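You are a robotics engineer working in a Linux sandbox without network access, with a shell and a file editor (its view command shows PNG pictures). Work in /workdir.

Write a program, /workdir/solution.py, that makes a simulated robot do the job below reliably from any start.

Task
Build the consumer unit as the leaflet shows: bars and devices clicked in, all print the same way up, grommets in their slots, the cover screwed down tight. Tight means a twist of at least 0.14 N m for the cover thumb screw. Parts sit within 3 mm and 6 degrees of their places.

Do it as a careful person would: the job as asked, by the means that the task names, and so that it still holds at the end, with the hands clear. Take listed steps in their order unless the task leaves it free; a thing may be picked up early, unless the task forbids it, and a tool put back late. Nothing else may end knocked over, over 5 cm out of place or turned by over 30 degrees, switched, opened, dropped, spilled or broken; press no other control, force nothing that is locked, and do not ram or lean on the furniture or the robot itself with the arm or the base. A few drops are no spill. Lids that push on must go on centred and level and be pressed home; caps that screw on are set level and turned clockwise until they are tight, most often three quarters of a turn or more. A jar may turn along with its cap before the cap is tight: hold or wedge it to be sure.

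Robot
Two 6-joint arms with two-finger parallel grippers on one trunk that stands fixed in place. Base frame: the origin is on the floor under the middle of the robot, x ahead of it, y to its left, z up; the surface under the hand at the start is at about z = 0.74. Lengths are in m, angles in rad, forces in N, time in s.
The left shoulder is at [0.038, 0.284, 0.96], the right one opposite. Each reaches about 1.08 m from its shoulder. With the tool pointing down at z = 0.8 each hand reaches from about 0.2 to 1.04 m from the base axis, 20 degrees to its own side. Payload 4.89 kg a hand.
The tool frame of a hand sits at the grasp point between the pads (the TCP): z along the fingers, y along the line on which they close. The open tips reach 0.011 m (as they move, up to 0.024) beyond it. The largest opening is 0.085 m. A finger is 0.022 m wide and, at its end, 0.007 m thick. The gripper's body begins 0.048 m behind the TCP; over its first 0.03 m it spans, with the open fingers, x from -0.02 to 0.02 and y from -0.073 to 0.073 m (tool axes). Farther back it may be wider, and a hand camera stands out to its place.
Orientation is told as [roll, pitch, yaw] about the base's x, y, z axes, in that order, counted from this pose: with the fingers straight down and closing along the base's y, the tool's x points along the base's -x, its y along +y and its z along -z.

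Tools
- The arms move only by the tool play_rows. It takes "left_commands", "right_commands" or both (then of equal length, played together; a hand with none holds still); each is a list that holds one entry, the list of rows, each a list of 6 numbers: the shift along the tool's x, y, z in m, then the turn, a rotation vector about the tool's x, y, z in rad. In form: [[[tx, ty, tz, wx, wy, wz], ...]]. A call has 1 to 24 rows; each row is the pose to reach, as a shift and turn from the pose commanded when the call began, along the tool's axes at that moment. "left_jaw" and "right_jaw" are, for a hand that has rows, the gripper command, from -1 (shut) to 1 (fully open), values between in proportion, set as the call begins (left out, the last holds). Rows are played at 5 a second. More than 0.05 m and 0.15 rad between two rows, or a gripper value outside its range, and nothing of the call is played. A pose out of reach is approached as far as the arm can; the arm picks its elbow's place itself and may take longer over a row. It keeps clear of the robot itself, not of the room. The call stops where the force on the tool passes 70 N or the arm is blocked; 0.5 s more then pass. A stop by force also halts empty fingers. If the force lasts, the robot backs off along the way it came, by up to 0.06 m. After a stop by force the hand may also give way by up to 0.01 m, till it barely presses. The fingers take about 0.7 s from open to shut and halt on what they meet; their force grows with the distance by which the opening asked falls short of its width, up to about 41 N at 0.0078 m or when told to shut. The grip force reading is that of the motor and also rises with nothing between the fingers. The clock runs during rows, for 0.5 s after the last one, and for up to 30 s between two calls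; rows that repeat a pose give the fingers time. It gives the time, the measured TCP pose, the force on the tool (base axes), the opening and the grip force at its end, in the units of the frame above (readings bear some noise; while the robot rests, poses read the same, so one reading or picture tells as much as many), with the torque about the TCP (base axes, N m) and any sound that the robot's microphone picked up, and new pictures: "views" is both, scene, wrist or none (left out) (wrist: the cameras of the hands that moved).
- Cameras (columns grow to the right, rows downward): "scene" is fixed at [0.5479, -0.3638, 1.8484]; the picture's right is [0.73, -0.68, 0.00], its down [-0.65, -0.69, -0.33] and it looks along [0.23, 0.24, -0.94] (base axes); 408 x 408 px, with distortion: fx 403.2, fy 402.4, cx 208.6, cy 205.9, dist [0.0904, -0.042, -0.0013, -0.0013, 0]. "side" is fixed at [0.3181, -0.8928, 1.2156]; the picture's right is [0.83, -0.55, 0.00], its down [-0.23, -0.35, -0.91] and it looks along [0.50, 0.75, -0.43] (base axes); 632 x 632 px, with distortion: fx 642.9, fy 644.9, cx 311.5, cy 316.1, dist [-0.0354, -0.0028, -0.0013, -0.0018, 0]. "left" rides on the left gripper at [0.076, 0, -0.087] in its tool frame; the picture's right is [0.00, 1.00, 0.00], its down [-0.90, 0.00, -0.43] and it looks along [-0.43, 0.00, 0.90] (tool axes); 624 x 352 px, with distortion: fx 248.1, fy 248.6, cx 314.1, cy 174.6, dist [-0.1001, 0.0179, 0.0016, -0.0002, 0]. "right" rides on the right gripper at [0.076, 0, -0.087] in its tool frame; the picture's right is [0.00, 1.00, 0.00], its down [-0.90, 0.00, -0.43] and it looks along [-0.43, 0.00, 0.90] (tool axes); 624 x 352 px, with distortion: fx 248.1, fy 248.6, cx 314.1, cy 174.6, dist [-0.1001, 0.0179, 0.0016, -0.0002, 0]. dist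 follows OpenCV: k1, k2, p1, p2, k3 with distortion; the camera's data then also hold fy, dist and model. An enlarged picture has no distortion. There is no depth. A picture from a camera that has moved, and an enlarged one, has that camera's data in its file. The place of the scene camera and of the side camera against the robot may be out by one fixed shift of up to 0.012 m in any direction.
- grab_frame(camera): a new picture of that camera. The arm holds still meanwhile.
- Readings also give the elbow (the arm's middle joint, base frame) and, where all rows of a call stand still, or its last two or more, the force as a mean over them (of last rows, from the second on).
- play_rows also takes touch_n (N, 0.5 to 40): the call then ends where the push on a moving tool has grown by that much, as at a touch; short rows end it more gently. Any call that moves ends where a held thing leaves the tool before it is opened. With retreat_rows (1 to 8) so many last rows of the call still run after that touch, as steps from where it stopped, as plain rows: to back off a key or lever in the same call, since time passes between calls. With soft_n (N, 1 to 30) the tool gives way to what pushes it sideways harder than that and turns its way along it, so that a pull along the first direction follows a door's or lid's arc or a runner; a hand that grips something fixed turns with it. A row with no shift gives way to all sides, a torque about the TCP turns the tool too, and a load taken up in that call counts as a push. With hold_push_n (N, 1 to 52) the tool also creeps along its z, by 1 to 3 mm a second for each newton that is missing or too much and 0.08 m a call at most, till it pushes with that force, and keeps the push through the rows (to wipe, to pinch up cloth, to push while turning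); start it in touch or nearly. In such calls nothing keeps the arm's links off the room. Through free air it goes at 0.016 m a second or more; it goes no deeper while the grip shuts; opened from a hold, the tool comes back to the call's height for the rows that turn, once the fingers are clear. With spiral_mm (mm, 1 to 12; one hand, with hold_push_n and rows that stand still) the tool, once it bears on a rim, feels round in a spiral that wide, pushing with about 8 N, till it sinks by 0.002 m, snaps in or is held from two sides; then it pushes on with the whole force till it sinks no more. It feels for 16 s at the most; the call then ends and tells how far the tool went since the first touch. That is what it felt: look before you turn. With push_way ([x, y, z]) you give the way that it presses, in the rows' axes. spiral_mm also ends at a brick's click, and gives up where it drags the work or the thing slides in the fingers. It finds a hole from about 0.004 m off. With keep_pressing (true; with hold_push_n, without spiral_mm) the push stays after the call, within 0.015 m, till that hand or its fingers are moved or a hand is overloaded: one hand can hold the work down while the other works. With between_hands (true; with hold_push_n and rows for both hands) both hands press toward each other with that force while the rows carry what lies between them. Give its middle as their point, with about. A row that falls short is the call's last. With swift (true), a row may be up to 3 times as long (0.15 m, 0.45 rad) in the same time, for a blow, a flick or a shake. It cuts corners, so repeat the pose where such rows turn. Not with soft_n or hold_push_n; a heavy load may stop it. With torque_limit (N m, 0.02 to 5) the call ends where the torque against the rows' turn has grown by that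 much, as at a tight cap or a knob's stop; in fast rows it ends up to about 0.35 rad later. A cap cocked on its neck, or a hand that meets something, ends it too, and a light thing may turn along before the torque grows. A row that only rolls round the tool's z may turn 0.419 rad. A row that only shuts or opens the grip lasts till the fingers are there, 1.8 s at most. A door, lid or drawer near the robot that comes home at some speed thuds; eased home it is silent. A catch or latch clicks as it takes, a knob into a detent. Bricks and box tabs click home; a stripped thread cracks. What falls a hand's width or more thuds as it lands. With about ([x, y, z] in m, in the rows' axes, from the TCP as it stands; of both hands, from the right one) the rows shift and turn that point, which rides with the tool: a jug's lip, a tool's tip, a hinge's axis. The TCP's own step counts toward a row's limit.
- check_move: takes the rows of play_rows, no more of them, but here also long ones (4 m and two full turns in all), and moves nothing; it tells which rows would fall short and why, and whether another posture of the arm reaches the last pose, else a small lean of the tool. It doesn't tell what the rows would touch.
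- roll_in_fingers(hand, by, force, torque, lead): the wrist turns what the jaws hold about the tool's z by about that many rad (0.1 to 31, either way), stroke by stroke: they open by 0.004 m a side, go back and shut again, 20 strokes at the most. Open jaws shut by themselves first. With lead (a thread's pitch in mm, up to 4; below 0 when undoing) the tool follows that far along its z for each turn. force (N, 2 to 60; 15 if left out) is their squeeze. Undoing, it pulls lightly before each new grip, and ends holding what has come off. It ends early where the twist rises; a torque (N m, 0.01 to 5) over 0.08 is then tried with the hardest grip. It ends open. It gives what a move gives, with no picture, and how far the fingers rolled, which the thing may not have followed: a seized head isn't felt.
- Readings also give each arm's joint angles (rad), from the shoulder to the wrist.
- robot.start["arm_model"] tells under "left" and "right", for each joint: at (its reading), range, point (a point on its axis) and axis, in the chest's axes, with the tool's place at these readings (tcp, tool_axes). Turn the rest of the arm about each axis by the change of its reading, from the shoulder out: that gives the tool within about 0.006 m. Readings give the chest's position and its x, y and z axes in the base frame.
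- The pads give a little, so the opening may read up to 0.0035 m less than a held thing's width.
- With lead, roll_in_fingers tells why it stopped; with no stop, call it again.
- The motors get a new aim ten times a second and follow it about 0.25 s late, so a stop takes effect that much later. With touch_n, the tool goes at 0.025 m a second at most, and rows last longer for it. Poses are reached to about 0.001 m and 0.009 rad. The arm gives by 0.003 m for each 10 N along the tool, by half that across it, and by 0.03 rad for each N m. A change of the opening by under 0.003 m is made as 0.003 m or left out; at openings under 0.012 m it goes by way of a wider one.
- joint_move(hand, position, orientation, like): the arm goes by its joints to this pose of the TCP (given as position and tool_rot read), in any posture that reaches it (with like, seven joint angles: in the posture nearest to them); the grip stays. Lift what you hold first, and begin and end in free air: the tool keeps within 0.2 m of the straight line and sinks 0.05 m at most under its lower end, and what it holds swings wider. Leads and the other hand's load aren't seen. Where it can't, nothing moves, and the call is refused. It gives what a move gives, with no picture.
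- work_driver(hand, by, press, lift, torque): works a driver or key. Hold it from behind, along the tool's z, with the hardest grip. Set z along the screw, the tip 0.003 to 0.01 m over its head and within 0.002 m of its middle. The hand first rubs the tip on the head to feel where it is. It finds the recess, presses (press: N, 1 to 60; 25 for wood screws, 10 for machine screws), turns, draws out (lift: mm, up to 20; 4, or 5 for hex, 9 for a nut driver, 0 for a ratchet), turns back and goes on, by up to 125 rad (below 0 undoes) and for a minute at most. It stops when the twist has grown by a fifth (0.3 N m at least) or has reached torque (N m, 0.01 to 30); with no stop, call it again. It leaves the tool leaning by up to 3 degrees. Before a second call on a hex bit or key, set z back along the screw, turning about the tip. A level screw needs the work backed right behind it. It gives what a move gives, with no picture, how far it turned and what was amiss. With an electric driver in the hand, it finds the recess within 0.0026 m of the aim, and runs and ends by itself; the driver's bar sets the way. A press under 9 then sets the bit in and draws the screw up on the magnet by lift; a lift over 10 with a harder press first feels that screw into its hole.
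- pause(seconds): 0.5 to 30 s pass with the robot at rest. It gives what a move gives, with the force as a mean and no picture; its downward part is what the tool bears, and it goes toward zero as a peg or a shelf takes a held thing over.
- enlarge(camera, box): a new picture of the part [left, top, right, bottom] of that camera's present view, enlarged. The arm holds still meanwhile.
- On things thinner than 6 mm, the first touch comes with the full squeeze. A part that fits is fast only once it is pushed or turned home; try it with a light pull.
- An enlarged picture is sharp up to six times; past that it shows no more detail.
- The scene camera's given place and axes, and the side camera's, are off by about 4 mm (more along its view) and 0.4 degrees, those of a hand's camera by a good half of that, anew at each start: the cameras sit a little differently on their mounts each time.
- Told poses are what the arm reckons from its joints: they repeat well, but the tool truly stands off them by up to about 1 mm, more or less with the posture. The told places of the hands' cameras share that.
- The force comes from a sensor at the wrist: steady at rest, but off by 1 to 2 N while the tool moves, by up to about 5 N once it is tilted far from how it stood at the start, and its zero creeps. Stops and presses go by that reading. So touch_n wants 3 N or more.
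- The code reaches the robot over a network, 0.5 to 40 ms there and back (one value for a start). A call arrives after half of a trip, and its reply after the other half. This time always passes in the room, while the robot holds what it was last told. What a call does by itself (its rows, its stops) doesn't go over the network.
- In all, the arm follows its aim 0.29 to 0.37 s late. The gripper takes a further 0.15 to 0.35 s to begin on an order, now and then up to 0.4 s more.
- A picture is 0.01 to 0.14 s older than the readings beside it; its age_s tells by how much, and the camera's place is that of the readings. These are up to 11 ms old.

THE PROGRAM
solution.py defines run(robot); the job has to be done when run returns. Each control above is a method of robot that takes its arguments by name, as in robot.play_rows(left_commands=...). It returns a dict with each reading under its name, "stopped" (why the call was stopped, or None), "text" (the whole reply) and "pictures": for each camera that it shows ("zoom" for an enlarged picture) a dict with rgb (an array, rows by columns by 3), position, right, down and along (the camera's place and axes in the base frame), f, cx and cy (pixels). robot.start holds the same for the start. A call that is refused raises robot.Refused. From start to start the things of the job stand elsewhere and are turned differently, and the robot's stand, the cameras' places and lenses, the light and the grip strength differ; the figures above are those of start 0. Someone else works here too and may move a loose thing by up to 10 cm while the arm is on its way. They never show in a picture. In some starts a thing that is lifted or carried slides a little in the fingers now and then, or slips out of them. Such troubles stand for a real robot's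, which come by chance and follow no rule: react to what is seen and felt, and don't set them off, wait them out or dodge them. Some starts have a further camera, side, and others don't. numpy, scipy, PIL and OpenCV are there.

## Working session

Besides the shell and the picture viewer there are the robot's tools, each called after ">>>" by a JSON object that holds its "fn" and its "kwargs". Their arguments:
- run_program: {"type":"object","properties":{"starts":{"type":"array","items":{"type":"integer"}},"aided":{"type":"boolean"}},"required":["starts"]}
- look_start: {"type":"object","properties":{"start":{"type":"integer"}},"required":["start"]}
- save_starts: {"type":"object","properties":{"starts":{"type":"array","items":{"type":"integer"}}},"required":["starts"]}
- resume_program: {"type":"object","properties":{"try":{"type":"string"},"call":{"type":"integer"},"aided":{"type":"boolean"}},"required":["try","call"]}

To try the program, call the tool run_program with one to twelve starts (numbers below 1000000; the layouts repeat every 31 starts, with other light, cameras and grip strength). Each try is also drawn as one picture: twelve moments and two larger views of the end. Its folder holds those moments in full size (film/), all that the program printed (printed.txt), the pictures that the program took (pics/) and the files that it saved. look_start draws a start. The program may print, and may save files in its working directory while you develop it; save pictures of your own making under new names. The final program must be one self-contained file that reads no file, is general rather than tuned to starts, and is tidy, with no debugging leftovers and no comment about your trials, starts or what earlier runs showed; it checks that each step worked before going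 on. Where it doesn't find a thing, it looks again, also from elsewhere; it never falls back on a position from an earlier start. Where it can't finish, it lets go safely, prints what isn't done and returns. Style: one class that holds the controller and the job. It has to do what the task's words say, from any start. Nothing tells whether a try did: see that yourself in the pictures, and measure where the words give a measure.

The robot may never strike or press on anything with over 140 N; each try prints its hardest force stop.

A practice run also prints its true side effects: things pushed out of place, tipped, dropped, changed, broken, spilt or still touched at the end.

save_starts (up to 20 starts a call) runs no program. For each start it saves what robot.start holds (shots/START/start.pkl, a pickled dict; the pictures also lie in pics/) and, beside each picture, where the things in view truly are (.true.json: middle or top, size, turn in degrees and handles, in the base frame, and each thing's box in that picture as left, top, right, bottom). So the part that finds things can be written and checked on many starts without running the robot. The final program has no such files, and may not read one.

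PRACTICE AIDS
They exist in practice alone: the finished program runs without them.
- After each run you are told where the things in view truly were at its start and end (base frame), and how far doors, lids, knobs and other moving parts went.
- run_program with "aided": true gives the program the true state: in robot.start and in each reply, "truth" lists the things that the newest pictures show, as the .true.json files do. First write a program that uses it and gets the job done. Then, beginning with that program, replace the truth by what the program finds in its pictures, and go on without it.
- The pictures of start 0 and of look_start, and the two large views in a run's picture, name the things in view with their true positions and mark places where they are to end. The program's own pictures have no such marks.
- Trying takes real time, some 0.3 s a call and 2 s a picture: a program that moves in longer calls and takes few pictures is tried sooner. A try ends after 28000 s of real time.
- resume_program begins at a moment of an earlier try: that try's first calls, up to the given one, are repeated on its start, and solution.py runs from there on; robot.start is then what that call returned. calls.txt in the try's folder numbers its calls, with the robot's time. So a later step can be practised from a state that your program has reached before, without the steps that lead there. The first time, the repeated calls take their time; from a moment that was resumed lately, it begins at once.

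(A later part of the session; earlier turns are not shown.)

```bash
cd /workdir && cat src/a_geometry.py src/b_parts.py src/c_arm.py
```

```text
"""Builds the consumer unit of the leaflet with two arms and their hand cameras.

Every part has a small model of convex solids. The hand cameras survey the table, colour proposes
where each part lies, and a fit of the model's edges gives its pose. A planner finds a grip that
suits both the pick and the seat, by way of the table where a part has to be turned or handed to
the other arm. Each part is measured again in the fingers, pressed home and checked in its seat.
The case is slid to where an upright hand reaches both posts; then the cover goes on and each
thumb screw is turned till the twist shows that it is tight.
"""
from functools import lru_cache
from itertools import combinations, product
from operator import itemgetter
from types import SimpleNamespace as Record

import cv2
import numpy as np
from scipy.spatial import ConvexHull, KDTree
from scipy.spatial.transform import Rotation

MM = 0.001
TABLE = 0.74
HANDS = ("left", "right")
SIDE = {"left": 1.0, "right": -1.0}
UP = np.array([0.0, 0.0, 1.0])
POINT_DOWN = np.diag([-1.0, 1.0, -1.0])
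TONES = ("wood", "light", "white", "grey", "dark", "knurled", "pale", "brass", "yellow", "red", "blue", "green")
score_of = itemgetter(0)


# ---------------------------------------------------------------- poses

def turn(axis, degrees):
    """Rotation matrix about the x, y or z axis."""
    return Rotation.from_euler(axis, degrees, degrees=True).as_matrix()


def pose(position=(0, 0, 0), rotation=np.eye(3)):
    out = np.eye(4)
    out[:3, :3], out[:3, 3] = rotation, position
    return out


def inverse(frame):
    return pose(-frame[:3, :3].T @ frame[:3, 3], frame[:3, :3].T)


def carried(frame, points):
    """Points of a frame, told in its parent frame."""
    return np.asarray(points) @ frame[:3, :3].T + frame[:3, 3]


def shifted(frame, step):
    return pose(frame[:3, 3] + step, frame[:3, :3])


def level(frame):
    """The nearest pose that stands upright on the table."""
    return pose((*frame[:2, 3], TABLE), turn("z", np.degrees(np.arctan2(frame[1, 0], frame[0, 0]))))


def step_of(frame):
    """A pose as a shift and a rotation vector."""
    return np.r_[frame[:3, 3], Rotation.from_matrix(frame[:3, :3]).as_rotvec()]


def pose_of(step):
    return pose(step[:3], Rotation.from_rotvec(step[3:]).as_matrix())


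def gap(first, second):
    """Distance and angle between two poses."""
    step = step_of(inverse(first) @ second)
    return np.linalg.norm(step[:3]), np.linalg.norm(step[3:])


def unit(vector):
    return vector / np.maximum(np.linalg.norm(vector, axis=-1, keepdims=True), 1e-12)


# ---------------------------------------------------------------- solids (given in mm)

def solid(points, tone, smooth=False):
    points = np.array(points, float) * MM
    equations = ConvexHull(points).equations
    _, first = np.unique(equations.round(6) + 0.0, axis=0, return_index=True)
    return Record(points=points, planes=equations[first], tone=tone, smooth=smooth)


def box(x, y, z, tone):
    return solid(list(product(x, y, z)), tone)


def tapered(x, y, levels, tone):
    """Stacked rectangles (z, half x, half y) about one upright axis."""
    return solid([(x + i * a, y + j * b, z) for z, a, b in levels for i in (-1, 1) for j in (-1, 1)], tone)


def drum(x, y, levels, tone, sides=20):
    """Stacked circles (z, radius) about one upright axis."""
    angles = np.arange(sides) * 2 * np.pi / sides
    return solid([(x + r * np.cos(a), y + r * np.sin(a), z) for z, r in levels for a in angles], tone, True)


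def bulk(solids):
    """Convex solids taken as one thing that takes up room and hides what lies behind it."""
    most = max(len(s.planes) for s in solids)
    bounds = np.array([[s.points.min(axis=0) for s in solids], [s.points.max(axis=0) for s in solids]])
    low, high = bounds[0].min(axis=0), bounds[1].max(axis=0)
    return Record(solids=solids, bounds=bounds, tones=np.array([TONES.index(s.tone) for s in solids]),
                  planes=np.array([s.planes[np.minimum(np.arange(most), len(s.planes) - 1)] for s in solids]),
                  corners=np.array(list(product(*zip(low, high)))), centre=(low + high) / 2,
                  radius=np.linalg.norm(high - low) / 2)


def inside(model, points):
    """For each point and solid of a model, whether the point lies in it."""
    within = ((points[:, None] > model.bounds[0]) & (points[:, None] < model.bounds[1])).all(axis=2)
    point, index = np.nonzero(within)
    planes = model.planes[index]
    within[point, index] = (np.einsum("mpk,mk->mp", planes[..., :3], points[point]) + planes[..., 3] < 0).all(axis=1)
    return within


def cast(origins, rays, things):
    """How far each ray runs till it meets one of the things (model, pose), and the tone that it meets."""
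    distances, tones = np.full(len(rays), np.inf), np.zeros(len(rays), int)
    origins = np.broadcast_to(origins, rays.shape)
    for model, frame in things:
        offset = carried(frame, model.centre) - origins
        along = np.maximum((offset * rays).sum(axis=1, keepdims=True), 0)
        near = np.flatnonzero(np.linalg.norm(offset - along * rays, axis=1) < model.radius)
        if not len(near):
            continue
        start, way = carried(inverse(frame), origins[near]), rays[near] @ frame[:3, :3] + 1e-9
        enter, leave = 0, np.inf
        for axis in range(3):
            low, high = (model.bounds[:, None, :, axis] - start[:, axis, None]) / way[:, axis, None]
            enter, leave = np.maximum(enter, np.minimum(low, high)), np.minimum(leave, np.maximum(low, high))
        ray, index = np.nonzero(leave > enter)
        planes = model.planes[index]
        slope = np.einsum("mpk,mk->mp", planes[..., :3], way[ray]) + 1e-12
        cut = -(np.einsum("mpk,mk->mp", planes[..., :3], start[ray]) + planes[..., 3] + 0.08 * MM) / slope
        enter = np.where(slope < 0, cut, 0).max(axis=1).clip(0)
        enter[np.where(slope > 0, cut, np.inf).min(axis=1) <= enter] = np.inf
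        np.minimum.at(distances, near[ray], enter)
        first = (enter == distances[near[ray]]) & (enter < np.inf)
        tones[near[ray[first]]] = model.tones[index[first]]
    return distances, tones


def hidden(points, eye, things):
    """Which points one of the things hides from the eye."""
    return cast(points, unit(eye - points), things)[0] < np.linalg.norm(eye - points, axis=1)


def edge_samples(solids, spacing):
    """Points along the edges that can show: rows of place, direction, both face normals, roundness."""
    rows = []
    for index, s in enumerate(solids):
        touches = np.abs(s.points @ s.planes[:, :3].T + s.planes[:, 3]) < 1e-7
        for a, b in combinations(range(len(s.planes)), 2):
            ends = s.points[touches[:, a] & touches[:, b]]
            if len(ends) != 2:
                continue
            length = np.linalg.norm(ends[1] - ends[0])
            first, second = s.planes[a, :3], s.planes[b, :3]
            if length < (0.4 if s.smooth else 2.5) * MM:
                continue
            count = max(1, round(length / spacing))
            for t in (np.arange(count) + 0.5) / count:
                rows.append(np.r_[ends[0] + t * (ends[1] - ends[0]), (ends[1] - ends[0]) / length,
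                                  first, second, s.smooth and first @ second > 0.8, index])
    rows = np.array(rows)
    model, own, filled, alike = bulk(solids), rows[:, 13].astype(int), [], []
    for i, j in ((1, -1), (-1, 1), (1, 1)):
        hit = inside(model, rows[:, :3] + 0.1 * MM * (i * rows[:, 6:9] + j * rows[:, 9:12]))
        filled.append(hit.any(axis=1))
        alike.append((hit & (model.tones == model.tones[own, None])).any(axis=1))
    count = np.sum(filled, axis=0)
    seam = (count == 1) & np.any(alike, axis=0)
    return rows[(count < 3) & ~seam]


def face_samples(solids, spacing):
    """Points on the bare faces, with their normals and tones."""
    rng = np.random.default_rng(0)
    points, normals, tones = [], [], []
    for s in solids:
        hull = ConvexHull(s.points)
        corners = s.points[hull.simplices]
        areas = np.linalg.norm(np.cross(corners[:, 1] - corners[:, 0], corners[:, 2] - corners[:, 0]), axis=1)
        chosen = rng.choice(len(areas), int(hull.area / spacing ** 2) + 1, p=areas / areas.sum())
        points.append(np.einsum("mc,mck->mk", rng.dirichlet(np.ones(3), len(chosen)), corners[chosen]))
        normals.append(hull.equations[chosen, :3])
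        tones += [TONES.index(s.tone)] * len(chosen)
    points, normals = np.vstack(points), np.vstack(normals)
    bare = ~inside(bulk(solids), points + 0.1 * MM * normals).any(axis=1)
    return Record(points=points[bare], normals=normals[bare], tones=np.array(tones)[bare])


def shape(solids, spacing=2.5):
    """The model of a part: its bulk, with samples of its edges and faces."""
    return Record(**vars(bulk(solids)), edges=edge_samples(solids, spacing * MM),
                  faces=face_samples(solids, 1.4 * spacing * MM))
# ---------------------------------------------------------------- the parts (mm)

HALF_TURN = pose(rotation=turn("z", 180))
UPRIGHT = [np.eye(3)]
WAYS = [("isolator", -90), ("RCD", -54), ("red breaker", -27), ("yellow breaker", -9), ("blue breaker", 9),
        ("blue breaker", 27), ("green breaker", 45), ("green breaker", 63), ("blank", 81), ("blank", 99)]
POSTS = [(-112, -64), (112, 64)]


def case_shape():
    teeth = [(-135, -72.3), (-47.7, -12.3), (12.3, 47.7), (72.3, 135)]
    body = [box((-135, 135), (-90, 90), (0, 4), "pale"), box((-135, 135), (87, 90), (0, 54), "white"),
            box((-135, 135), (-90, -87), (0, 30), "white"), box((-116, 116), (-17.3, 17.3), (10.4, 11.4), "pale")]
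    body += [box((s * 132, s * 135), (-90, 90), (0, 54), "white") for s in (-1, 1)]
    body += [box(span, (-90, -87), (30, 54), "white") for span in teeth]
    body += [box((x - 31.4, x + 31.4), (51.7, 72.3), (4, 28), "dark") for x in (-50, 40)]
    body += [drum(x, y, [(4, 8), (54, 8)], "brass", 12) for x, y in POSTS]
    details = [drum(x, y, [(54, 3.7), (54.2, 3.7)], "dark", 12) for x, y in POSTS]
    details += [box((x - 7.5, x + 7.5), (-3, 3), (11.4, 11.6), "dark") for x in range(-100, 101, 25)]
    details += [box((-110, 110), (s * 20, s * 40), (4, 6), "dark") for s in (-1, 1)]
    return shape(body + details + [box((-108, 108), (-47, -41.5), (4, 4.3), "brass")], 5)


def cover_shape():
    body = [box((-135, 135), (s * 23.2, s * 90), (8, 10.5), "white") for s in (-1, 1)]
    body += [box((s * 109.2, s * 135), (-23.2, 23.2), (8, 10.5), "white") for s in (-1, 1)]
    body += [box((-112.5, 112.5), (s * 23.2, s * 26.6), (10.5, 23), "white") for s in (-1, 1)]
    body += [box((s * 109.2, s * 112.5), (-23.2, 23.2), (10.5, 23), "white") for s in (-1, 1)]
    body += [box((s * 122, s * 130), (t * 77, t * 85), (0, 8), "white") for s in (-1, 1) for t in (-1, 1)]
    details = [drum(x, y, [(10.5, 3.3), (10.7, 3.3)], "dark", 12) for x, y in POSTS]
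    details += [solid([(x, y, z) for x, y in ((-107.3, 43), (-73, 43), (-90.2, 73)) for z in (10.5, 10.7)], "yellow")]
    details += [box(span, (-37, -32), (10.5, 10.7), tone) for span, tone in (
        ((-108, -72), "dark"), ((-36, -18), "red"), ((0, 36), "blue"), ((36, 72), "green"))]
    return shape(body + details, 5)


def device_shape(half, tone, toggle):
    body = [tapered(0, 0, [(6.6, half - 1.6, 40), (9.3, half, 40), (46, half, 40)], tone),
            tapered(0, 0, [(46, half, 22.5), (64.6, half, 22.5), (66, half - 0.9, 21.1)], tone)]
    body += [tapered(0, y, [(0, half - 2.7, 9.8), (1.2, half - 1.5, 11), (6.6, half - 1.5, 11)], "white")
             for y in (-29, 29)]
    if not toggle:
        return shape(body)
    profile = [(-11.5, 66), (-4.5, 66), (-16.2, 73.7), (-11.1, 73.7)]
    body.append(solid([(s * (half - 3), y, z) for s in (-1, 1) for y, z in profile], toggle))
    terminals = [drum(x, y, [(46, 3.8), (46.2, 3.8)], "pale", 10)
                 for x in np.arange(8.75 - half, half, 18) for y in (-31, 31)]
    return shape(body + terminals + [box((1.3 - half, half - 1.3), (6.5, 17.6), (66, 66.2), "pale"),
                                     box((3 - half, half - 3), (-16, 1), (66, 66.2), "dark")])


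def pinch(axis, width, middle, angles, depths, shifts=((0, 0, 0),), rolls=(0, 180)):
    """Grips that close along one axis of a part: (finger tips' place, tool axes, width).

    The fingers come from above at angle 0 and turn about the closing axis; their tips pass the middle by a depth.
    """
    level = {"x": turn("z", 90), "y": np.eye(3), "z": turn("x", 90)}[axis] @ POINT_DOWN
    turned = [turn(axis, angle) @ level @ turn("z", roll) for angle in angles for roll in rolls]
    return [((np.add(middle, shift) + depth * axes[:, 2]) * MM, axes, width * MM)
            for axes in turned for depth in depths for shift in shifts]


def kind(model, pinches=(), rests=UPRIGHT, odd_rests=(), count=1, twins=1, handed=False, top=None, snaps=False,
         mistaken=()):
    """What is known of one sort of part.

    It rests on the table in one of its rests or, after a fall, in an odd one. Its twins are the turns about
    its z that leave it as it was; a handed part only looks much the same after half a turn. Its top is
    where a finger may press it home. Lying on its side, its heading may be mistaken by some angles.
    """
    def on_table(rest):
        return pose((0, 0, TABLE - min((s.points @ rest[2]).min() for s in model.solids)), rest)

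    return Record(model=model, pinches=pinches, count=count, handed=handed, top=top, snaps=snaps, mistaken=mistaken,
                  rests=[on_table(rest) for rest in rests], odd_rests=[on_table(rest) for rest in odd_rests],
                  twins=np.array([pose(rotation=turn("z", 360 * k / twins)) for k in range(twins)]))


def device_kind(ways, tone, toggle, count=1):
    half, around = 9 * ways - 0.25, range(0, 360, 15)
    shifts = [(x, 0, 0) for x in (-9, -6, -4.5, -3, 0, 3, 4.5, 6, 9)]
    grips = pinch("y", 45, (0, 0, 57), range(-45, 46, 15), (-1, 0.5, 2, 5, 7.5, 9), shifts)
    grips += pinch("y", 45, (0, 0, 61), (-105, -90, -75, -60, 60, 75, 90, 105), (0, 3, 6), shifts[1::3])
    grips += pinch("y", 80, (0, 0, 28), [*range(30, 151, 15), *range(-150, -29, 15)], (-2, 3), shifts[1::3])
    grips += pinch("x", 2 * half, (0, 0, 38), around, (-14, -6, 2))
    grips += pinch("z", 46, (0, 0, 23), around, (1, 5), [(0, -37, 0), (0, 37, 0)])
    return kind(device_shape(half, tone, toggle), grips, UPRIGHT + [turn("y", 90), turn("y", -90)],
                [turn("x", 90), turn("x", -90)], count, 1 if toggle else 2, bool(toggle),
                (0, 11 if toggle else 0, 66), True)


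def bar_kind(tone):
    model = shape([tapered(0, 0, [(0, 27, 6), (1, 28, 7), (21, 28, 7)], tone),
                   box((-25, 25), (-3.4, 3.4), (21, 24.6), "brass")], spacing=2)
    shifts = [(0, y, z) for y in (-3, 0, 3) for z in (0, 3)]
    grips = pinch("x", 56, (0, 0, 13), range(0, 360, 15), (-1, 1, 3, 5), shifts, rolls=[0])
    grips += pinch("y", 14, (0, 0, 13), range(0, 360, 15), (-2, 1, 4), rolls=[0])
    grips += pinch("z", 24.6, (0, 0, 12.3), range(0, 180, 15), (-2, 1, 4))
    return kind(model, grips, UPRIGHT + [turn("x", 90)], [turn("x", 180), turn("y", 90)], twins=2,
                top=(0, 0, 24.6), snaps=True, mistaken=[180])


def grommet_kind():
    model = shape([box((-16, 16), (s * 2.1, s * 6.1), (0, 28), "dark") for s in (-1, 1)]
                  + [box((-11.7, 11.7), (-2.1, 2.1), (4, 28), "dark")], spacing=2)
    shifts = [(0, y, z) for y in (-3, 0, 3) for z in (0, 6)]
    grips = pinch("y", 12.4, (0, 0, 16), range(0, 360, 15), (-3, 1, 5), rolls=[0])
    grips += pinch("x", 32, (0, 0, 16), range(0, 360, 15), (-6, -3, 0, 4), shifts, rolls=[0])
    grips += pinch("z", 28, (0, 0, 14), range(-45, 46, 15), (-2, 1, 4), [(x, 0, 0) for x in (-6, 0, 6)])
    return kind(model, grips, UPRIGHT + [turn("x", 90)], [turn("x", 180), turn("y", 90)], count=3, twins=2,
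                top=(0, 0, 28))


def screw_kind():
    model = shape([drum(0, 0, [(0, 9.9), (12, 9.9), (13.2, 8.7)], "knurled"),
                   drum(0, 0, [(-14.8, 2.2), (0, 2.2)], "pale", 8)], spacing=1.5)
    grips = pinch("y", 20, (0, 0, 6), range(0, 181, 15), (-1.5, 0, 2, 3.5))
    grips += pinch("y", 20, (0, 0, 6), (90,), (3.5, 6), [(0, 0, z) for z in (-11, -7, 7, 11)])
    grips += pinch("y", 20, (0, 0, 3), (135,), (-0.5,))
    grips += pinch("y", 20, (0, 0, 7), (150, 165, 180), (-2, 1), [(x, 0, 0) for x in (-7, -4, 4, 7)])
    grips += pinch("z", 28, (0, 0, -0.8), (0,), (5, 7), [(x, 0, 0) for x in (-6, 0, 6)])
    return kind(model, grips, [turn("y", 90)], [turn("y", 180)], count=2, twins=24, top=(0, 0, 13.2),
                mistaken=range(60, 360, 60))


def stand_shape():
    marks = [drum(s * x, 0, [(18, 3.6), (18.2, 3.6)], tone, 12)
             for s in (-1, 1) for x, tone in ((25, "dark"), (44, "pale"))]
    return shape([box((-51, 51), (-14, 14), (0, 18), "light")] + marks, 2)


def wall_grips():
    tilts, depth = range(-45, 46, 15), (4,)
    return (pinch("y", 3, (0, 0, 44), tilts, depth, [(x, y, 0) for x in (-90, -30, 30, 90) for y in (-88.5, 88.5)])
            + pinch("x", 3, (0, 0, 44), tilts, depth, [(x, y, 0) for x in (-133.5, 133.5) for y in (-34, 0, 34)]))


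KINDS = {
    "leaflet": kind(shape([box((-210, 210), (0, 3), (z, z + 75.5), "pale") for z in np.arange(4) * 75.5], spacing=12),
                    rests=[turn("x", -24.3)]),
    "case": kind(case_shape(), wall_grips(), handed=True),
    "cover": kind(cover_shape(), pinch("y", 53.3, (0, 0, 18), range(-45, 46, 15), (-1, 1.5, 4, 6),
                                       [(x, 0, 0) for x in (-15, 0, 15)]), handed=True, top=(0, -25, 23)),
    "isolator": device_kind(2, "dark", "red"),
    "RCD": device_kind(2, "white", "dark"),
    "red breaker": device_kind(1, "red", "dark"),
    "yellow breaker": device_kind(1, "yellow", "dark"),
    "blue breaker": device_kind(1, "blue", "dark", 2),
    "green breaker": device_kind(1, "green", "dark", 2),
    "blank": device_kind(1, "grey", None, 2),
    "blue bar": bar_kind("blue"),
    "green bar": bar_kind("green"),
    "stand": kind(stand_shape(), twins=2),
    "grommet": grommet_kind(),
    "screw": screw_kind(),
}

SEATS = [(name, pose(np.array(place) * MM)) for name, place in (
    [("blue bar", (-50, 62, 22)), ("green bar", (40, 62, 22))] + [("grommet", (x, -88.5, 26)) for x in (-60, 0, 60)]
    + [(name, (x, 0, 6)) for name, x in WAYS] + [("cover", (0, 0, 46))] + [("screw", (x, y, 61.5)) for x, y in POSTS])]
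GROMMETS = [index for index, (name, _) in enumerate(SEATS) if name == "grommet"]
COVER = [name for name, _ in SEATS].index("cover")


@lru_cache(maxsize=None)
def unit_kind(seated):
    """The case as one thing with the parts that sit in it, given as indices into SEATS."""
    members = [("case", np.eye(4))] + [SEATS[index] for index in sorted(seated)]
    return kind(shape([solid(carried(seat, s.points) / MM, s.tone, s.smooth)
                       for name, seat in members for s in KINDS[name].model.solids], 5), handed=True)
# ---------------------------------------------------------------- arm and gripper

UPPER_ARM, FOREARM, ARM_OFFSET, WRIST_LINK, TOOL_LENGTH = 0.425, 0.392, 0.134, 0.100, 0.242
JOINT_LOW = np.array([-2.9, -1.6, 0.22, 0.7, 0.4, -2.93])
JOINT_HIGH = np.array([2.9, 1.9, 2.6, 4.6, 2.74, 2.93])
OPEN, PLAY = 0.085, 0.009
CAMERA = pose((0.076, 0, -0.087), turn("y", -25.45) @ turn("z", 90))


def arm_base(hand):
    return np.array([0.06, SIDE[hand] * 0.42, 0.96])


def arm_chain(hand, joints):
    """For a stack of joint angles: the tool's poses, and four places along the forearm and the wrist."""
    side = SIDE[hand]
    heading, shoulder, elbow, wrist, lean, roll = joints.T
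    swing = Rotation.from_euler("z", -side * heading[:, None]).as_matrix()
    pitch = shoulder + elbow - wrist
    upper, fore, link = (np.stack([np.sin(angle), 0 * angle, np.cos(angle)], axis=1)
                         for angle in (shoulder, shoulder + elbow, pitch + np.pi / 2))
    steps = [UPPER_ARM * upper + 0.7 * FOREARM * fore, 0.3 * FOREARM * fore,
             np.zeros_like(fore) - [0, side * ARM_OFFSET, 0], WRIST_LINK * link]
    places = np.stack(steps, axis=1).cumsum(axis=1) @ swing.transpose(0, 2, 1) + arm_base(hand)
    angles = np.stack([pitch, side * (lean - np.pi / 2), side * roll], axis=1)
    tools = np.tile(np.eye(4), (len(joints), 1, 1))
    tools[:, :3, :3] = swing @ Rotation.from_euler("YXZ", angles).as_matrix() @ POINT_DOWN
    tools[:, :3, 3] = places[:, 3] + TOOL_LENGTH * tools[:, :3, 2]
    return tools, places


def arm_joints(hand, tools):
    """Joint angles (elbow up) for one tool pose or a stack of them, and which are within reach."""
    side, axes = SIDE[hand], tools[..., :3, :3] @ POINT_DOWN
    wrist = tools[..., :3, 3] - TOOL_LENGTH * tools[..., :3, 2] - arm_base(hand)
    radius = np.maximum(np.hypot(wrist[..., 0], wrist[..., 1]), ARM_OFFSET + 1e-6)
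    heading = np.arctan2(wrist[..., 1], wrist[..., 0]) + side * np.arcsin(ARM_OFFSET / radius)
    cos, sin = np.cos(heading)[..., None], np.sin(heading)[..., None]
    outward, sideways = cos * axes[..., 0, :] + sin * axes[..., 1, :], cos * axes[..., 1, :] - sin * axes[..., 0, :]
    pitch = np.arctan2(outward[..., 2], axes[..., 2, 2])
    far = np.sqrt(radius ** 2 - ARM_OFFSET ** 2) - WRIST_LINK * np.cos(pitch)
    high = wrist[..., 2] + WRIST_LINK * np.sin(pitch)
    stretch = (far ** 2 + high ** 2 - UPPER_ARM ** 2 - FOREARM ** 2) / (2 * UPPER_ARM * FOREARM)
    elbow = np.arccos(np.clip(stretch, -1, 1))
    shoulder = np.arctan2(far, high) - np.arctan2(FOREARM * np.sin(elbow), UPPER_ARM + FOREARM * np.cos(elbow))
    joints = np.stack([-side * heading, shoulder, elbow, shoulder + elbow - pitch,
                       np.pi / 2 - side * np.arcsin(np.clip(sideways[..., 2], -1, 1)),
                       side * np.arctan2(sideways[..., 0], sideways[..., 1])], axis=-1)
    return joints, ((joints > JOINT_LOW) & (joints < JOINT_HIGH)).all(axis=-1)


def tip_reach(width):
    """How far the finger tips stand beyond the tool's origin at this opening."""
    return np.sqrt(0.0575 ** 2 - (0.037 - (OPEN - width) / 2) ** 2) - 0.033


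def finger_solids(opening, grow=0.0):
    """Pad, knuckle and links of both fingers at an opening in mm."""
    tip, inner, solids = tip_reach(opening * MM) / MM, opening / 2, []
    for side in (-1, 1):
        for levels in (((tip + grow, 11, inner, inner + 7), (tip - 38, 11, inner, inner + 14)),
                       ((tip - 30, 14, inner + 7, inner + 14), (tip - 39, 19.5, inner + 1, inner + 20),
                        (tip - 48, 19.5, inner, inner + 32), (-78, 19.5, 7, 69), (-95, 19.5, 7, 69))):
            solids.append(solid([(i * (half + grow), side * y, z) for z, half, near, far in levels
                                 for i in (-1, 1) for y in (near - grow / 2, far + grow)], "dark"))
    return solids


@lru_cache(maxsize=None)
def hand_outline(opening):
    """What the gripper hides from its camera, at an opening in mm."""
    return bulk(finger_solids(opening, grow=1.5) + [box((-22, 22), (-45, 45), (-100, -56), "dark")])


@lru_cache(maxsize=None)
def hand_skin(width, grow=0.0):
    """Points on the finger pads and on the rest of the hand, as it opens and shuts on a width in mm."""
    closed, opened = finger_solids(width, grow), finger_solids(min(width + PLAY / MM, OPEN / MM), grow)
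    camera = solid(carried(CAMERA, np.array(list(product((-14, 14), (-14, 14), (-26, 0)))) * MM) / MM, "dark")
    rest = opened[1::2] + [camera, box((-20, 20), (-26, 26), (-100, -48), "dark"),
                           box((-54, 75), (-14, 14), (-125, -85), "dark"),
                           drum(0, 0, [(-200, 42), (-96, 38)], "dark", 12)]
    pads = [s.points for s in closed[::2]] + [edge_samples([s], 4 * MM)[:, :3] for s in closed[::2] + opened[::2]]
    return np.vstack(pads), np.vstack([s.points for s in rest] + [edge_samples(rest, 14 * MM)[:, :3],
                                                                   face_samples(rest, 18 * MM).points])
```

View /workdir/tmp/v.png

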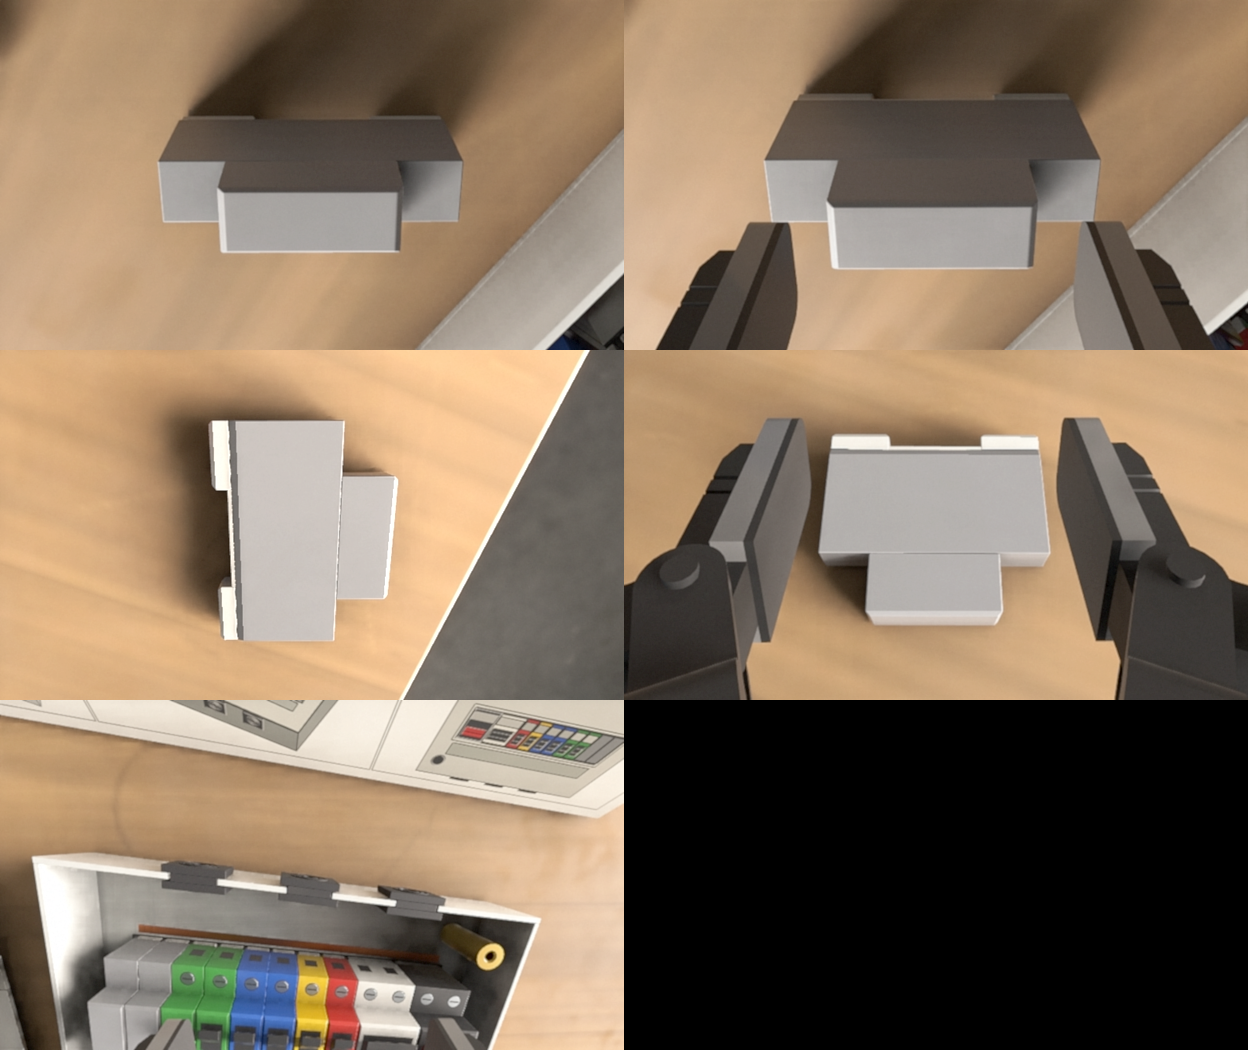

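```bash
cd /workdir && cat src/d_vision.py src/e_finding.py
```

```text
# ---------------------------------------------------------------- pictures

def project(view, points):
    """Pixels and depths of base-frame points."""
    local = carried(inverse(view.pose), points)
    return local[:, :2] / np.maximum(local[:, 2:], 1e-3) * view.focal + view.centre, local[:, 2]


def in_frame(view, pixels, depth, margin):
    size = np.array(view.image.shape[1::-1])
    return (depth > 0.03) & (pixels >= margin).all(axis=1) & (pixels <= size - 1 - margin).all(axis=1)


def sample(image, pixels):
    pixels = np.asarray(pixels, np.float32)
    return cv2.remap(image, pixels[..., 0], pixels[..., 1], cv2.INTER_LINEAR, borderMode=cv2.BORDER_REPLICATE)


def visible_edges(view, model, frame, things):
    """The model's edge samples that this view shows."""
    edges = model.edges
    points, eye = carried(frame, edges[:, :3]), view.pose[:3, 3]
    rays = unit(eye - points) @ frame[:3, :3]
    first, second = (rays * edges[:, 6:9]).sum(axis=1), (rays * edges[:, 9:12]).sum(axis=1)
    keep = in_frame(view, *project(view, points), 4) & (np.maximum(first, second) > 0)
    keep &= ((edges[:, 12] == 0) | (first * second < 0)) & (np.abs((rays * edges[:, 3:6]).sum(axis=1)) < 0.95)
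    others = [thing for thing in things if thing[0] is not model or not np.array_equal(thing[1], frame)]
    keep[keep] = ~hidden(points[keep], eye, [(model, frame)] + view.blinds + others)
    return edges[keep]


def edge_lines(view, frame, edges):
    """Places, pixels, pixel normals and pixels per metre of edge samples."""
    points = carried(frame, edges[:, :3])
    pixels, depth = project(view, points)
    along = unit(project(view, points + 0.2 * MM * edges[:, 3:6] @ frame[:3, :3].T)[0] - pixels)
    return points, pixels, along[:, ::-1] * [1, -1], view.focal / depth


def edge_contrast(view, pixels, normals, offsets):
    """How clear an edge lies across each normal at these pixel offsets: 1 is about the least that counts."""
    along = normals[:, ::-1] * [-1, 1]
    offsets = np.r_[offsets[0] - 1, offsets, offsets[-1] + 1]
    line = pixels[:, None] + offsets[None, :, None] * normals[:, None]
    strips = [sample(view.image, line + k * along[:, None]) for k in (-2, 0, 2)]
    mean = sum(strips) / 3
    across = np.linalg.norm(mean[:, 2:] - mean[:, :-2], axis=2)
    lengthwise = np.linalg.norm(strips[2] - strips[0], axis=2)[:, 1:-1] / 2
    return across, np.maximum(across - lengthwise, 0) / (5 + 0.09 * mean[:, 1:-1].mean(axis=2))


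def match_edges(view, pixels, normals, reach):
    """Offset in pixels to the nearest clear edge along each normal, and a weight for it."""
    span = int(np.ceil(reach)) + 1
    offsets = np.arange(-span, span + 1.0)
    across, contrast = edge_contrast(view, pixels, normals, offsets)
    before, here, after = across[:, :-2], across[:, 1:-1], across[:, 2:]
    worth = np.where((here >= before) & (here > after), np.tanh(contrast[:, 1:-1] / 2.5), 0)
    best = (worth * np.exp(-0.5 * (offsets[1:-1] / (0.6 * reach)) ** 2)).argmax(axis=1)
    pick = np.arange(len(best)), best
    bend = np.minimum(before[pick] - 2 * here[pick] + after[pick], -1e-6)
    fine = np.clip(0.5 * (before[pick] - after[pick]) / bend, -0.5, 0.5)
    return offsets[1:-1][best] + fine, np.clip(3 * worth[pick] - 0.5, 0, 1)


def edge_equations(view, frame, edges, reach):
    """Weighted linear equations for a base-frame shift of each edge sample (reach in metres)."""
    points, pixels, normals, scale = edge_lines(view, frame, edges)
    reach = max(1.5, reach * np.median(scale))
    offset, weight = match_edges(view, pixels, normals, reach)
    slopes = np.stack([((project(view, points + 1e-4 * axis)[0] - pixels) * normals).sum(axis=1) / 1e-4
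                       for axis in np.eye(3)], axis=1)
    weight = np.sqrt(weight / (1 + (offset / (0.4 * reach)) ** 2)) / (0.6 + 0.3 * reach)
    return points, slopes * weight[:, None], offset * weight


def twist_columns(frame, points, slopes):
    """Slopes against a shift and turn of the frame, in its own axes."""
    return np.hstack([slopes @ frame[:3, :3], np.cross(points - frame[:3, 3], slopes) @ frame[:3, :3]])


def fit(model, frame, views, things, freedom, reaches=(4, 3, 2, 1.2, 0.7, 0.5)):
    """Fit a model's pose to the edges in the views.

    freedom is (axes, spreads): how far the model may shift along and turn about these axes.
    """
    axes, spreads = freedom
    pivot = pose(carried(frame, model.centre), axes)
    held, step = inverse(pivot) @ frame, np.zeros(6)
    for reach in reaches:
        seen = [(view, visible_edges(view, model, frame, things)) for view in views]
        for _ in range(2):
            rows, values = [np.diag(1 / spreads)], [-step / spreads]
            for view, edges in seen:
                if len(edges) >= 6:
                    points, slopes, offsets = edge_equations(view, frame, edges, reach * MM)
                    rows.append(twist_columns(pose(carried(frame, model.centre), axes), points, slopes) / 3)
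                    values.append(offsets / 3)
            step += np.linalg.lstsq(np.vstack(rows), np.concatenate(values), rcond=None)[0]
            frame = pivot @ pose_of(step) @ held
    return frame


def calibrate(parts, views, mounts, reaches):
    """Fit how the cameras sit on the hands together with the places of the parts on the table."""
    first_view, first_part = 6 * len(HANDS), 6 * len(HANDS) + 3 * len(views)
    spreads = np.r_[np.tile([3 * MM] * 3 + [0.005] * 3, len(HANDS)), np.full(3 * len(views), 0.3 * MM),
                    np.tile([0.01, 0.01, 0.2], len(parts))]
    state = np.r_[np.concatenate([step_of(mounts[hand]) for hand in HANDS]), np.zeros(len(spreads) - first_view)]
    for reach in reaches:
        normal, right = np.diag(spreads ** -2), -state / spreads ** 2
        things = outlines(parts)
        for (v, view), (p, part) in product(enumerate(views), enumerate(parts)):
            edges = visible_edges(view, part.kind.model, part.frame, things)
            if len(edges) >= 6:
                points, slopes, offsets = edge_equations(view, part.frame, edges, reach * MM)
                rows = np.hstack([-twist_columns(view.pose, points, slopes), -slopes,
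                                  twist_columns(pose(part.frame[:3, 3]), points, slopes)[:, [0, 1, 5]]]) / 2
                columns = np.r_[6 * HANDS.index(view.hand) + np.arange(6), first_view + 3 * v + np.arange(3),
                                first_part + 3 * p + np.arange(3)]
                normal[np.ix_(columns, columns)] += rows.T @ rows
                right[columns] += rows.T @ offsets / 2
        change = np.linalg.solve(normal, right)
        state[:first_part] += change[:first_part]
        mounts.update({hand: pose_of(step) for hand, step in zip(HANDS, state[:first_view].reshape(-1, 6))})
        for view, slip in zip(views, state[first_view:first_part].reshape(-1, 3)):
            view.pose = shifted(view.told @ mounts[view.hand], slip)
        for part, (x, y, yaw) in zip(parts, change[first_part:].reshape(-1, 3)):
            part.frame = pose(part.frame[:3, 3] + [x, y, 0], turn("z", np.degrees(yaw)) @ part.frame[:3, :3])


def outlines(parts):
    return [(part.kind.model, part.frame) for part in parts]


def edge_support(model, frame, views, things):
    """How well edges in the views bear a model's outline out, from 0 to 1, and on how many samples that rests.

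    The worst of the model's three directions counts half, so that a part that slid along its length is noticed.
    """
    hits, counts = np.zeros(3), np.zeros(3)
    for view in views:
        edges = visible_edges(view, model, frame, things)
        rays = carried(inverse(frame), view.pose[:3, 3]) - edges[:, :3]
        edges = edges[(rays * edges[:, 6:9]).sum(axis=1) * (rays * edges[:, 9:12]).sum(axis=1) < 0]
        if len(edges) >= 6:
            _, pixels, normals, scale = edge_lines(view, frame, edges)
            offset, weight = match_edges(view, pixels, normals, 3.0)
            axes = np.abs(edges[:, 3:6]).argmax(axis=1)
            hits += np.bincount(axes, weight * np.exp(-0.5 * (offset / np.maximum(1.2, 0.7 * MM * scale)) ** 2), 3)
            counts += np.bincount(axes, minlength=3)
    overall, few = hits.sum() / (counts.sum() + 10), 0.1 * counts.sum() + 5
    return (overall + ((hits + few * overall) / (counts + few)).min()) / 2, counts.sum()
# ---------------------------------------------------------------- finding things

LABELS = ("wood", "light", "shade", "white", "grey", "dark", "red", "yellow", "blue", "green")
CHROMA = [("red", 0.62, 0.04), ("yellow", 0.17, 0.55), ("yellow", 0.0, 0.3),
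          ("blue", -0.18, -0.4), ("green", -0.33, 0.42)]
LIKES = {
    "wood": {"wood": 1, "light": 1, "shade": 0},
    "light": {"light": 1, "wood": -0.2, "yellow": 0.5},
    "white": {"white": 1, "grey": 0.5, "dark": -0.5, "shade": -0.5},
    "grey": {"white": 0.5, "grey": 1, "dark": 0.3, "shade": -0.5},
    "dark": {"grey": 0.3, "dark": 1, "shade": 0},
    "knurled": {"dark": 1, "grey": 0.8, "white": 0, "shade": 0.2},
    "pale": {"white": 1, "grey": 1, "dark": 0.3, "shade": -0.3},
    "brass": {"yellow": 1, "light": 0.5, "shade": 0.5, "wood": 0, "red": 0.3, "dark": 0.3, "grey": 0, "white": 0},
    "yellow": {"yellow": 1, "white": 0, "light": -0.3, "dark": -0.5, "shade": -0.5},
    **{tone: {tone: 1, "dark": -0.5, "shade": -0.5, "white": -0.5} for tone in ("red", "blue", "green")}}
LIKENESS = np.array([[LIKES[tone].get(label, -1) for label in LABELS] for tone in TONES], np.float32)
CELL, CORNER, CELLS = 0.003, np.array([0.42, -0.84]), (300, 560)
ON_TABLE = (np.eye(3), np.array([0.01, 0.01, 1e-5, 1e-4, 1e-4, 0.2]))
ANY_WAY = (np.eye(3), np.array([0.006, 0.006, 0.006, 0.15, 0.15, 0.15]))


def colour_labels(image, usual_wood):
    """The colour of each pixel as an index into LABELS, judged against the table's wood; and the wood's brightness."""
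    red, green, blue = np.moveaxis(image, 2, 0)
    chroma = np.dstack([red - green, green - blue]) / (image.max(axis=2, keepdims=True) + 8)
    value, wood_chroma = image.mean(axis=2), np.array([0.22, 0.21])
    woody = (np.linalg.norm(chroma - wood_chroma, axis=2) < 0.09) & (value > 60)
    if woody.mean() > 0.15:
        wood_chroma, usual_wood = np.median(chroma[woody], axis=0), np.median(value[woody])
    names, *centres = zip(("wood", *wood_chroma), ("grey", *0.15 * wood_chroma), *CHROMA)
    nearest = np.argmin([((chroma - centre) ** 2).sum(axis=2) for centre in zip(*centres)], axis=0)
    wood, neutral = (nearest == 0).astype(np.float32), nearest == 1
    light = value * cv2.blur(wood, (81, 81)) > 1.12 * cv2.blur(value * wood, (81, 81))
    value /= usual_wood
    labels = np.array([LABELS.index(name) for name in names], np.uint8)[nearest]
    for name, where in (("light", (wood > 0) & light), ("shade", (wood > 0) & (value < 0.4)),
                        ("white", neutral & (value > 1.5)), ("dark", neutral & (value < 0.72) | (value < 0.12))):
        labels[where] = LABELS.index(name)
    return labels, usual_wood


def free_pixels(view, things):
    """1 where neither the hand nor one of the things shows."""
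    mask = np.ones(view.labels.shape, np.uint8)
    for model, frame in view.blinds + things:
        for s in model.solids:
            pixels, depth = project(view, carried(frame, s.points))
            if (depth > 0.005).sum() > 2:
                cv2.fillConvexPoly(mask, cv2.convexHull(pixels[depth > 0.005].round().astype(np.int32)), 0)
    return cv2.erode(mask, np.ones((5, 5))).astype(np.float32)


def grid_warp(view, height):
    """The mapping from the cells of the table's grid, at this height, to the pixels of a view."""
    lens = np.array([[view.focal, 0, view.centre[0]], [0, view.focal, view.centre[1]], [0, 0, 1]])
    return lens @ inverse(view.pose)[:3] @ [[CELL, 0, CORNER[0]], [0, CELL, CORNER[1]], [0, 0, height], [0, 0, 1]]


def tone_map(views, masks, tone, height):
    """Over the grid of the table: how well the views agree that there is this tone at this height."""
    total = np.zeros(CELLS[::-1] + (2,), np.float32)
    for view, mask in zip(views, masks):
        warp = grid_warp(view, height)
        ahead = np.add.outer(warp[2, 1] * np.arange(CELLS[1]), warp[2, 0] * np.arange(CELLS[0]) + warp[2, 2]) > 0
        total += ahead[..., None] * cv2.warpPerspective(np.dstack([LIKENESS[tone][view.labels] * mask, mask]), warp,
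                                                        CELLS, flags=cv2.INTER_LINEAR | cv2.WARP_INVERSE_MAP)
    return (total[..., 0] - 0.2) / (total[..., 1] + 0.3)


def under(grid, cell, points):
    """The values of a map of the table under these points."""
    cells = np.rint((points[..., :2] - CORNER) / cell).astype(int).clip(0, np.array(grid.shape[1::-1]) - 1)
    return grid[cells[..., 1], cells[..., 0]]


def cell_steps(offsets):
    """Level offsets as steps of the index into the flattened grid."""
    return np.round(offsets[..., :2] / CELL).astype(int) @ [1, CELLS[0]]


def bench_map(views):
    """The cells that belong to the table top, judged from the wood along its front."""
    wood = tone_map(views, [free_pixels(view, []) for view in views], TONES.index("wood"), TABLE) > 0.3
    wood = cv2.morphologyEx(wood.astype(np.uint8), cv2.MORPH_OPEN, np.ones((7, 7)))
    front = np.argmax(wood.sum(axis=0) > 0.4 * wood.sum(axis=0).max())
    rows = np.flatnonzero(wood[:, front:front + 50].any(axis=1))
    bench = np.zeros_like(wood)
    bench[rows[0]:rows[-1] + 1, front:-30] = 1
    return bench


def bare_map(views, things, bench):
    """The cells, well within the table top, on which the views show nothing but wood or known things."""
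    strange = tone_map(views, [free_pixels(view, things) for view in views], TONES.index("wood"), TABLE + 8 * MM)
    strange = cv2.morphologyEx((strange < -0.7).astype(np.uint8), cv2.MORPH_OPEN, np.ones((2, 2)))
    return (cv2.erode(bench, np.ones((21, 21))) > 0) & (cv2.dilate(strange, np.ones((7, 7))) == 0)


def template(model, rest):
    """Points on a resting part with their tones, the commonest tone, and points just outside its rim."""
    rng = np.random.default_rng(0)
    points, tones = carried(rest, model.faces.points), model.faces.tones
    upward, low = model.faces.normals @ rest[2, :3], points[:, 2] < TABLE + 0.09
    top = low & (upward > 0.3)
    top[top] = ~hidden(points[top] + 0.3 * MM * UP, 100 * UP, [(model, rest)])
    used = top | low & (np.abs(upward) < 0.3) & (points[:, 2] > TABLE + 0.02) & (rng.random(len(points)) < 0.3)
    names, counts = np.unique(tones[used], return_counts=True)
    shares = np.sqrt(counts) / np.sqrt(counts).sum()
    chosen = np.concatenate([rng.choice(np.flatnonzero(used & (tones == name)), int(70 * share) + 1)
                             for name, share in zip(names, shares)])
    rim = rng.choice(points[top], 3000) + 6 * MM * unit(rng.normal(size=(3000, 3)) * [1, 1, 0])
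    rim = rim[KDTree(points[top, :2]).query(rim[:, :2])[0] > 4.5 * MM]
    rim = rim[~hidden(rim * [1, 1, 0], 100 * UP, [(model, rest)])][:40]
    return points[chosen], tones[chosen], names[counts.argmax()], rim


def proposals(kind, views, things, bench):
    """Poses in which a part of this kind may rest on the table, with their scores, the likeliest first."""
    bench = cv2.dilate(bench, np.ones((5, 5)))
    masks = [free_pixels(view, things) * cv2.warpPerspective(bench, grid_warp(view, TABLE), view.labels.shape[::-1])
             for view in views]
    layer = lru_cache(maxsize=None)(lambda tone, level: tone_map(views, masks, tone, TABLE + 5 * MM * level))
    model, found = kind.model, []
    stride, tried, yaw_step = (4, 6000, 5) if model.radius > 0.1 else (1, 3000, 10)
    for rest, doubt in [(rest, 0.0) for rest in kind.rests] + [(rest, 0.12) for rest in kind.odd_rests]:
        rest = shifted(rest, -carried(rest, model.faces.points.mean(axis=0)) * [1, 1, 0])
        points, tones, main, rim = template(model, rest)
        levels, rim_levels = (np.round((each[:, 2] - TABLE) / (5 * MM)) for each in (points, rim))

        def match(places, yaws):
            cells, turns = cell_steps(places - CORNER)[:, None], turn("z", yaws[:, None])
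            top = sum(layer(tone, level).take(cells + cell_steps(turns @ point), mode="clip")
                      for point, tone, level in zip(points, tones, levels))
            beside = sum(layer(main, level).take(cells + cell_steps(turns @ point), mode="clip").clip(-0.5)
                         for point, level in zip(rim, rim_levels))
            return top / len(points) - 0.5 * beside / len(rim)

        span = int(1.6 * np.linalg.norm(points[:, :2], axis=1).mean() / CELL) | 1
        rough = np.mean([layer(main, level) for level in levels[tones == main]], axis=0)
        rough = cv2.blur(rough, (span, span)) - cv2.blur(rough, (4 * span + 1, 4 * span + 1))
        rough += 2 * (rough - cv2.dilate(rough, np.ones((span, span))))
        rough = np.where(bench > 0, rough, -9)[::stride, ::stride]
        likely = np.unravel_index(np.argsort(-rough, axis=None)[:tried], rough.shape)
        places, yaws = CORNER + CELL * stride * np.stack(likely[::-1], axis=1), np.arange(0, 360, yaw_step)
        scores = match(places, yaws)
        for rank in range(2 * kind.count + (8 if model.radius < 0.02 and not doubt else 2)):
            where, which = np.unravel_index(scores.argmax(), scores.shape)
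            scores[np.linalg.norm(places - places[where], axis=1) < 0.8 * model.radius + 4 * MM * rank] = -9
            near = places[where] + CELL * np.array(list(product(range(-2 * stride, 2 * stride + 1), repeat=2)))
            near_yaws = yaws[which] + yaw_step * np.linspace(-1, 1, 9)
            fine = match(near, near_yaws)
            where, which = np.unravel_index(fine.argmax(), fine.shape)
            found.append((fine.max() - doubt, doubt, pose((*near[where], 0), turn("z", near_yaws[which])) @ rest))
    return sorted(found, key=score_of, reverse=True)


def colour_support(model, frame, views, things):
    """How well the colours in the views agree with the model's visible faces, from -1 to 1."""
    faces, total, weight = model.faces, 0.0, 3.0
    points, normals = carried(frame, faces.points), faces.normals @ frame[:3, :3].T
    for view in views:
        eye = view.pose[:3, 3]
        pixels, depth = project(view, points)
        facing = (unit(eye - points) * normals).sum(axis=1)
        seen = in_frame(view, pixels, depth, 1) & (facing > 0.2)
        seen[seen] = ~hidden(points[seen], eye, [(model, frame)] + view.blinds + things)
        labels = view.labels[tuple(pixels[seen].round().astype(int).T[::-1])]
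        total += facing[seen] @ LIKENESS[faces.tones[seen], labels]
        weight += facing[seen].sum()
    return total / weight


def belief(model, frame, views, things):
    """How well colours and edges bear a pose out: about 0.7 if it is right, under 0.45 if it is wrong."""
    return 0.35 * colour_support(model, frame, views, things) + 0.65 * edge_support(model, frame, views, things)[0]


def showing(views, model, frame):
    """The views in which some of a model lies."""
    points = carried(frame, model.edges[::10, :3])
    return [view for view in views if in_frame(view, *project(view, points), 4).mean() > 0.2]


def overlap(model, frame, things):
    """The share of a model's surface that lies within other things."""
    points = carried(frame, model.faces.points[::4] - 1.5 * MM * model.faces.normals[::4])
    centre = carried(frame, model.centre)
    return sum(inside(other, carried(inverse(place), points)).any(axis=1).mean() for other, place in things
               if np.linalg.norm(carried(place, other.centre) - centre) < other.radius + model.radius)


def on_bench(model, frame, bench):
    return under(bench, CELL, carried(frame, model.faces.points)).mean() > 0.3


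def settle(kind, frame, views, things, freedom=ON_TABLE, jumps=(), trust=0.02):
    """Fit a pose, also from a jump aside and the other way round. Returns the best belief and its pose.

    The pose as given has a head start over the others, by the trust in it.
    """
    model, views = kind.model, showing(views, kind.model, frame)
    pivot = pose(carried(frame, model.faces.points.mean(axis=0)))
    starts = [frame] + [shifted(frame, jump * MM * side * axis) for jump in jumps for side in (-1, 1)
                        for axis in frame[:3, :2].T]
    if abs(frame[2, 2]) < 0.5 and freedom is ON_TABLE:
        starts += [pivot @ pose(rotation=turn("z", yaw)) @ inverse(pivot) @ frame for yaw in kind.mistaken]
    ways = [fit(model, start, views, things, freedom, (6, 4, 3, 2, 1.2)) for start in starts]
    ways += [way @ HALF_TURN for way in ways if kind.handed]
    return max(((belief(model, way, views, things) - trust * (way is not ways[0]), way) for way in ways), key=score_of)


def find(kind, count, views, things, bench):
    """The poses of up to count resting parts of one kind, apart from the known things."""
    fitted, found = [], []
    listed, large = proposals(kind, views, things, bench), kind.model.radius > 0.1
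    for score, doubt, frame in listed[:6 * kind.count + 2]:
        if score > min(0.4, listed[0][0] - 0.3) and sum(score > 0.68 for score, _ in fitted) < 3 * count:
            score, frame = settle(kind, frame, views, things, jumps=[12] if large and kind.handed else [])
            fitted.append((score - doubt, frame))
    for score, frame in sorted(fitted, key=score_of, reverse=True):
        others = things + [(kind.model, place) for place in found]
        if score > (0.3 if large else 0.48) and len(found) < count and overlap(kind.model, frame, others) < 0.03:
            seen = edge_support(kind.model, frame, views, others)[1] > 1500 * kind.model.radius
            if kind is KINDS["leaflet"] or seen and on_bench(kind.model, frame, bench):
                found.append(frame)
    if 0 < len(found) < count:
        found += find(kind, count - len(found), views, things + [(kind.model, place) for place in found], bench)
    return found
```

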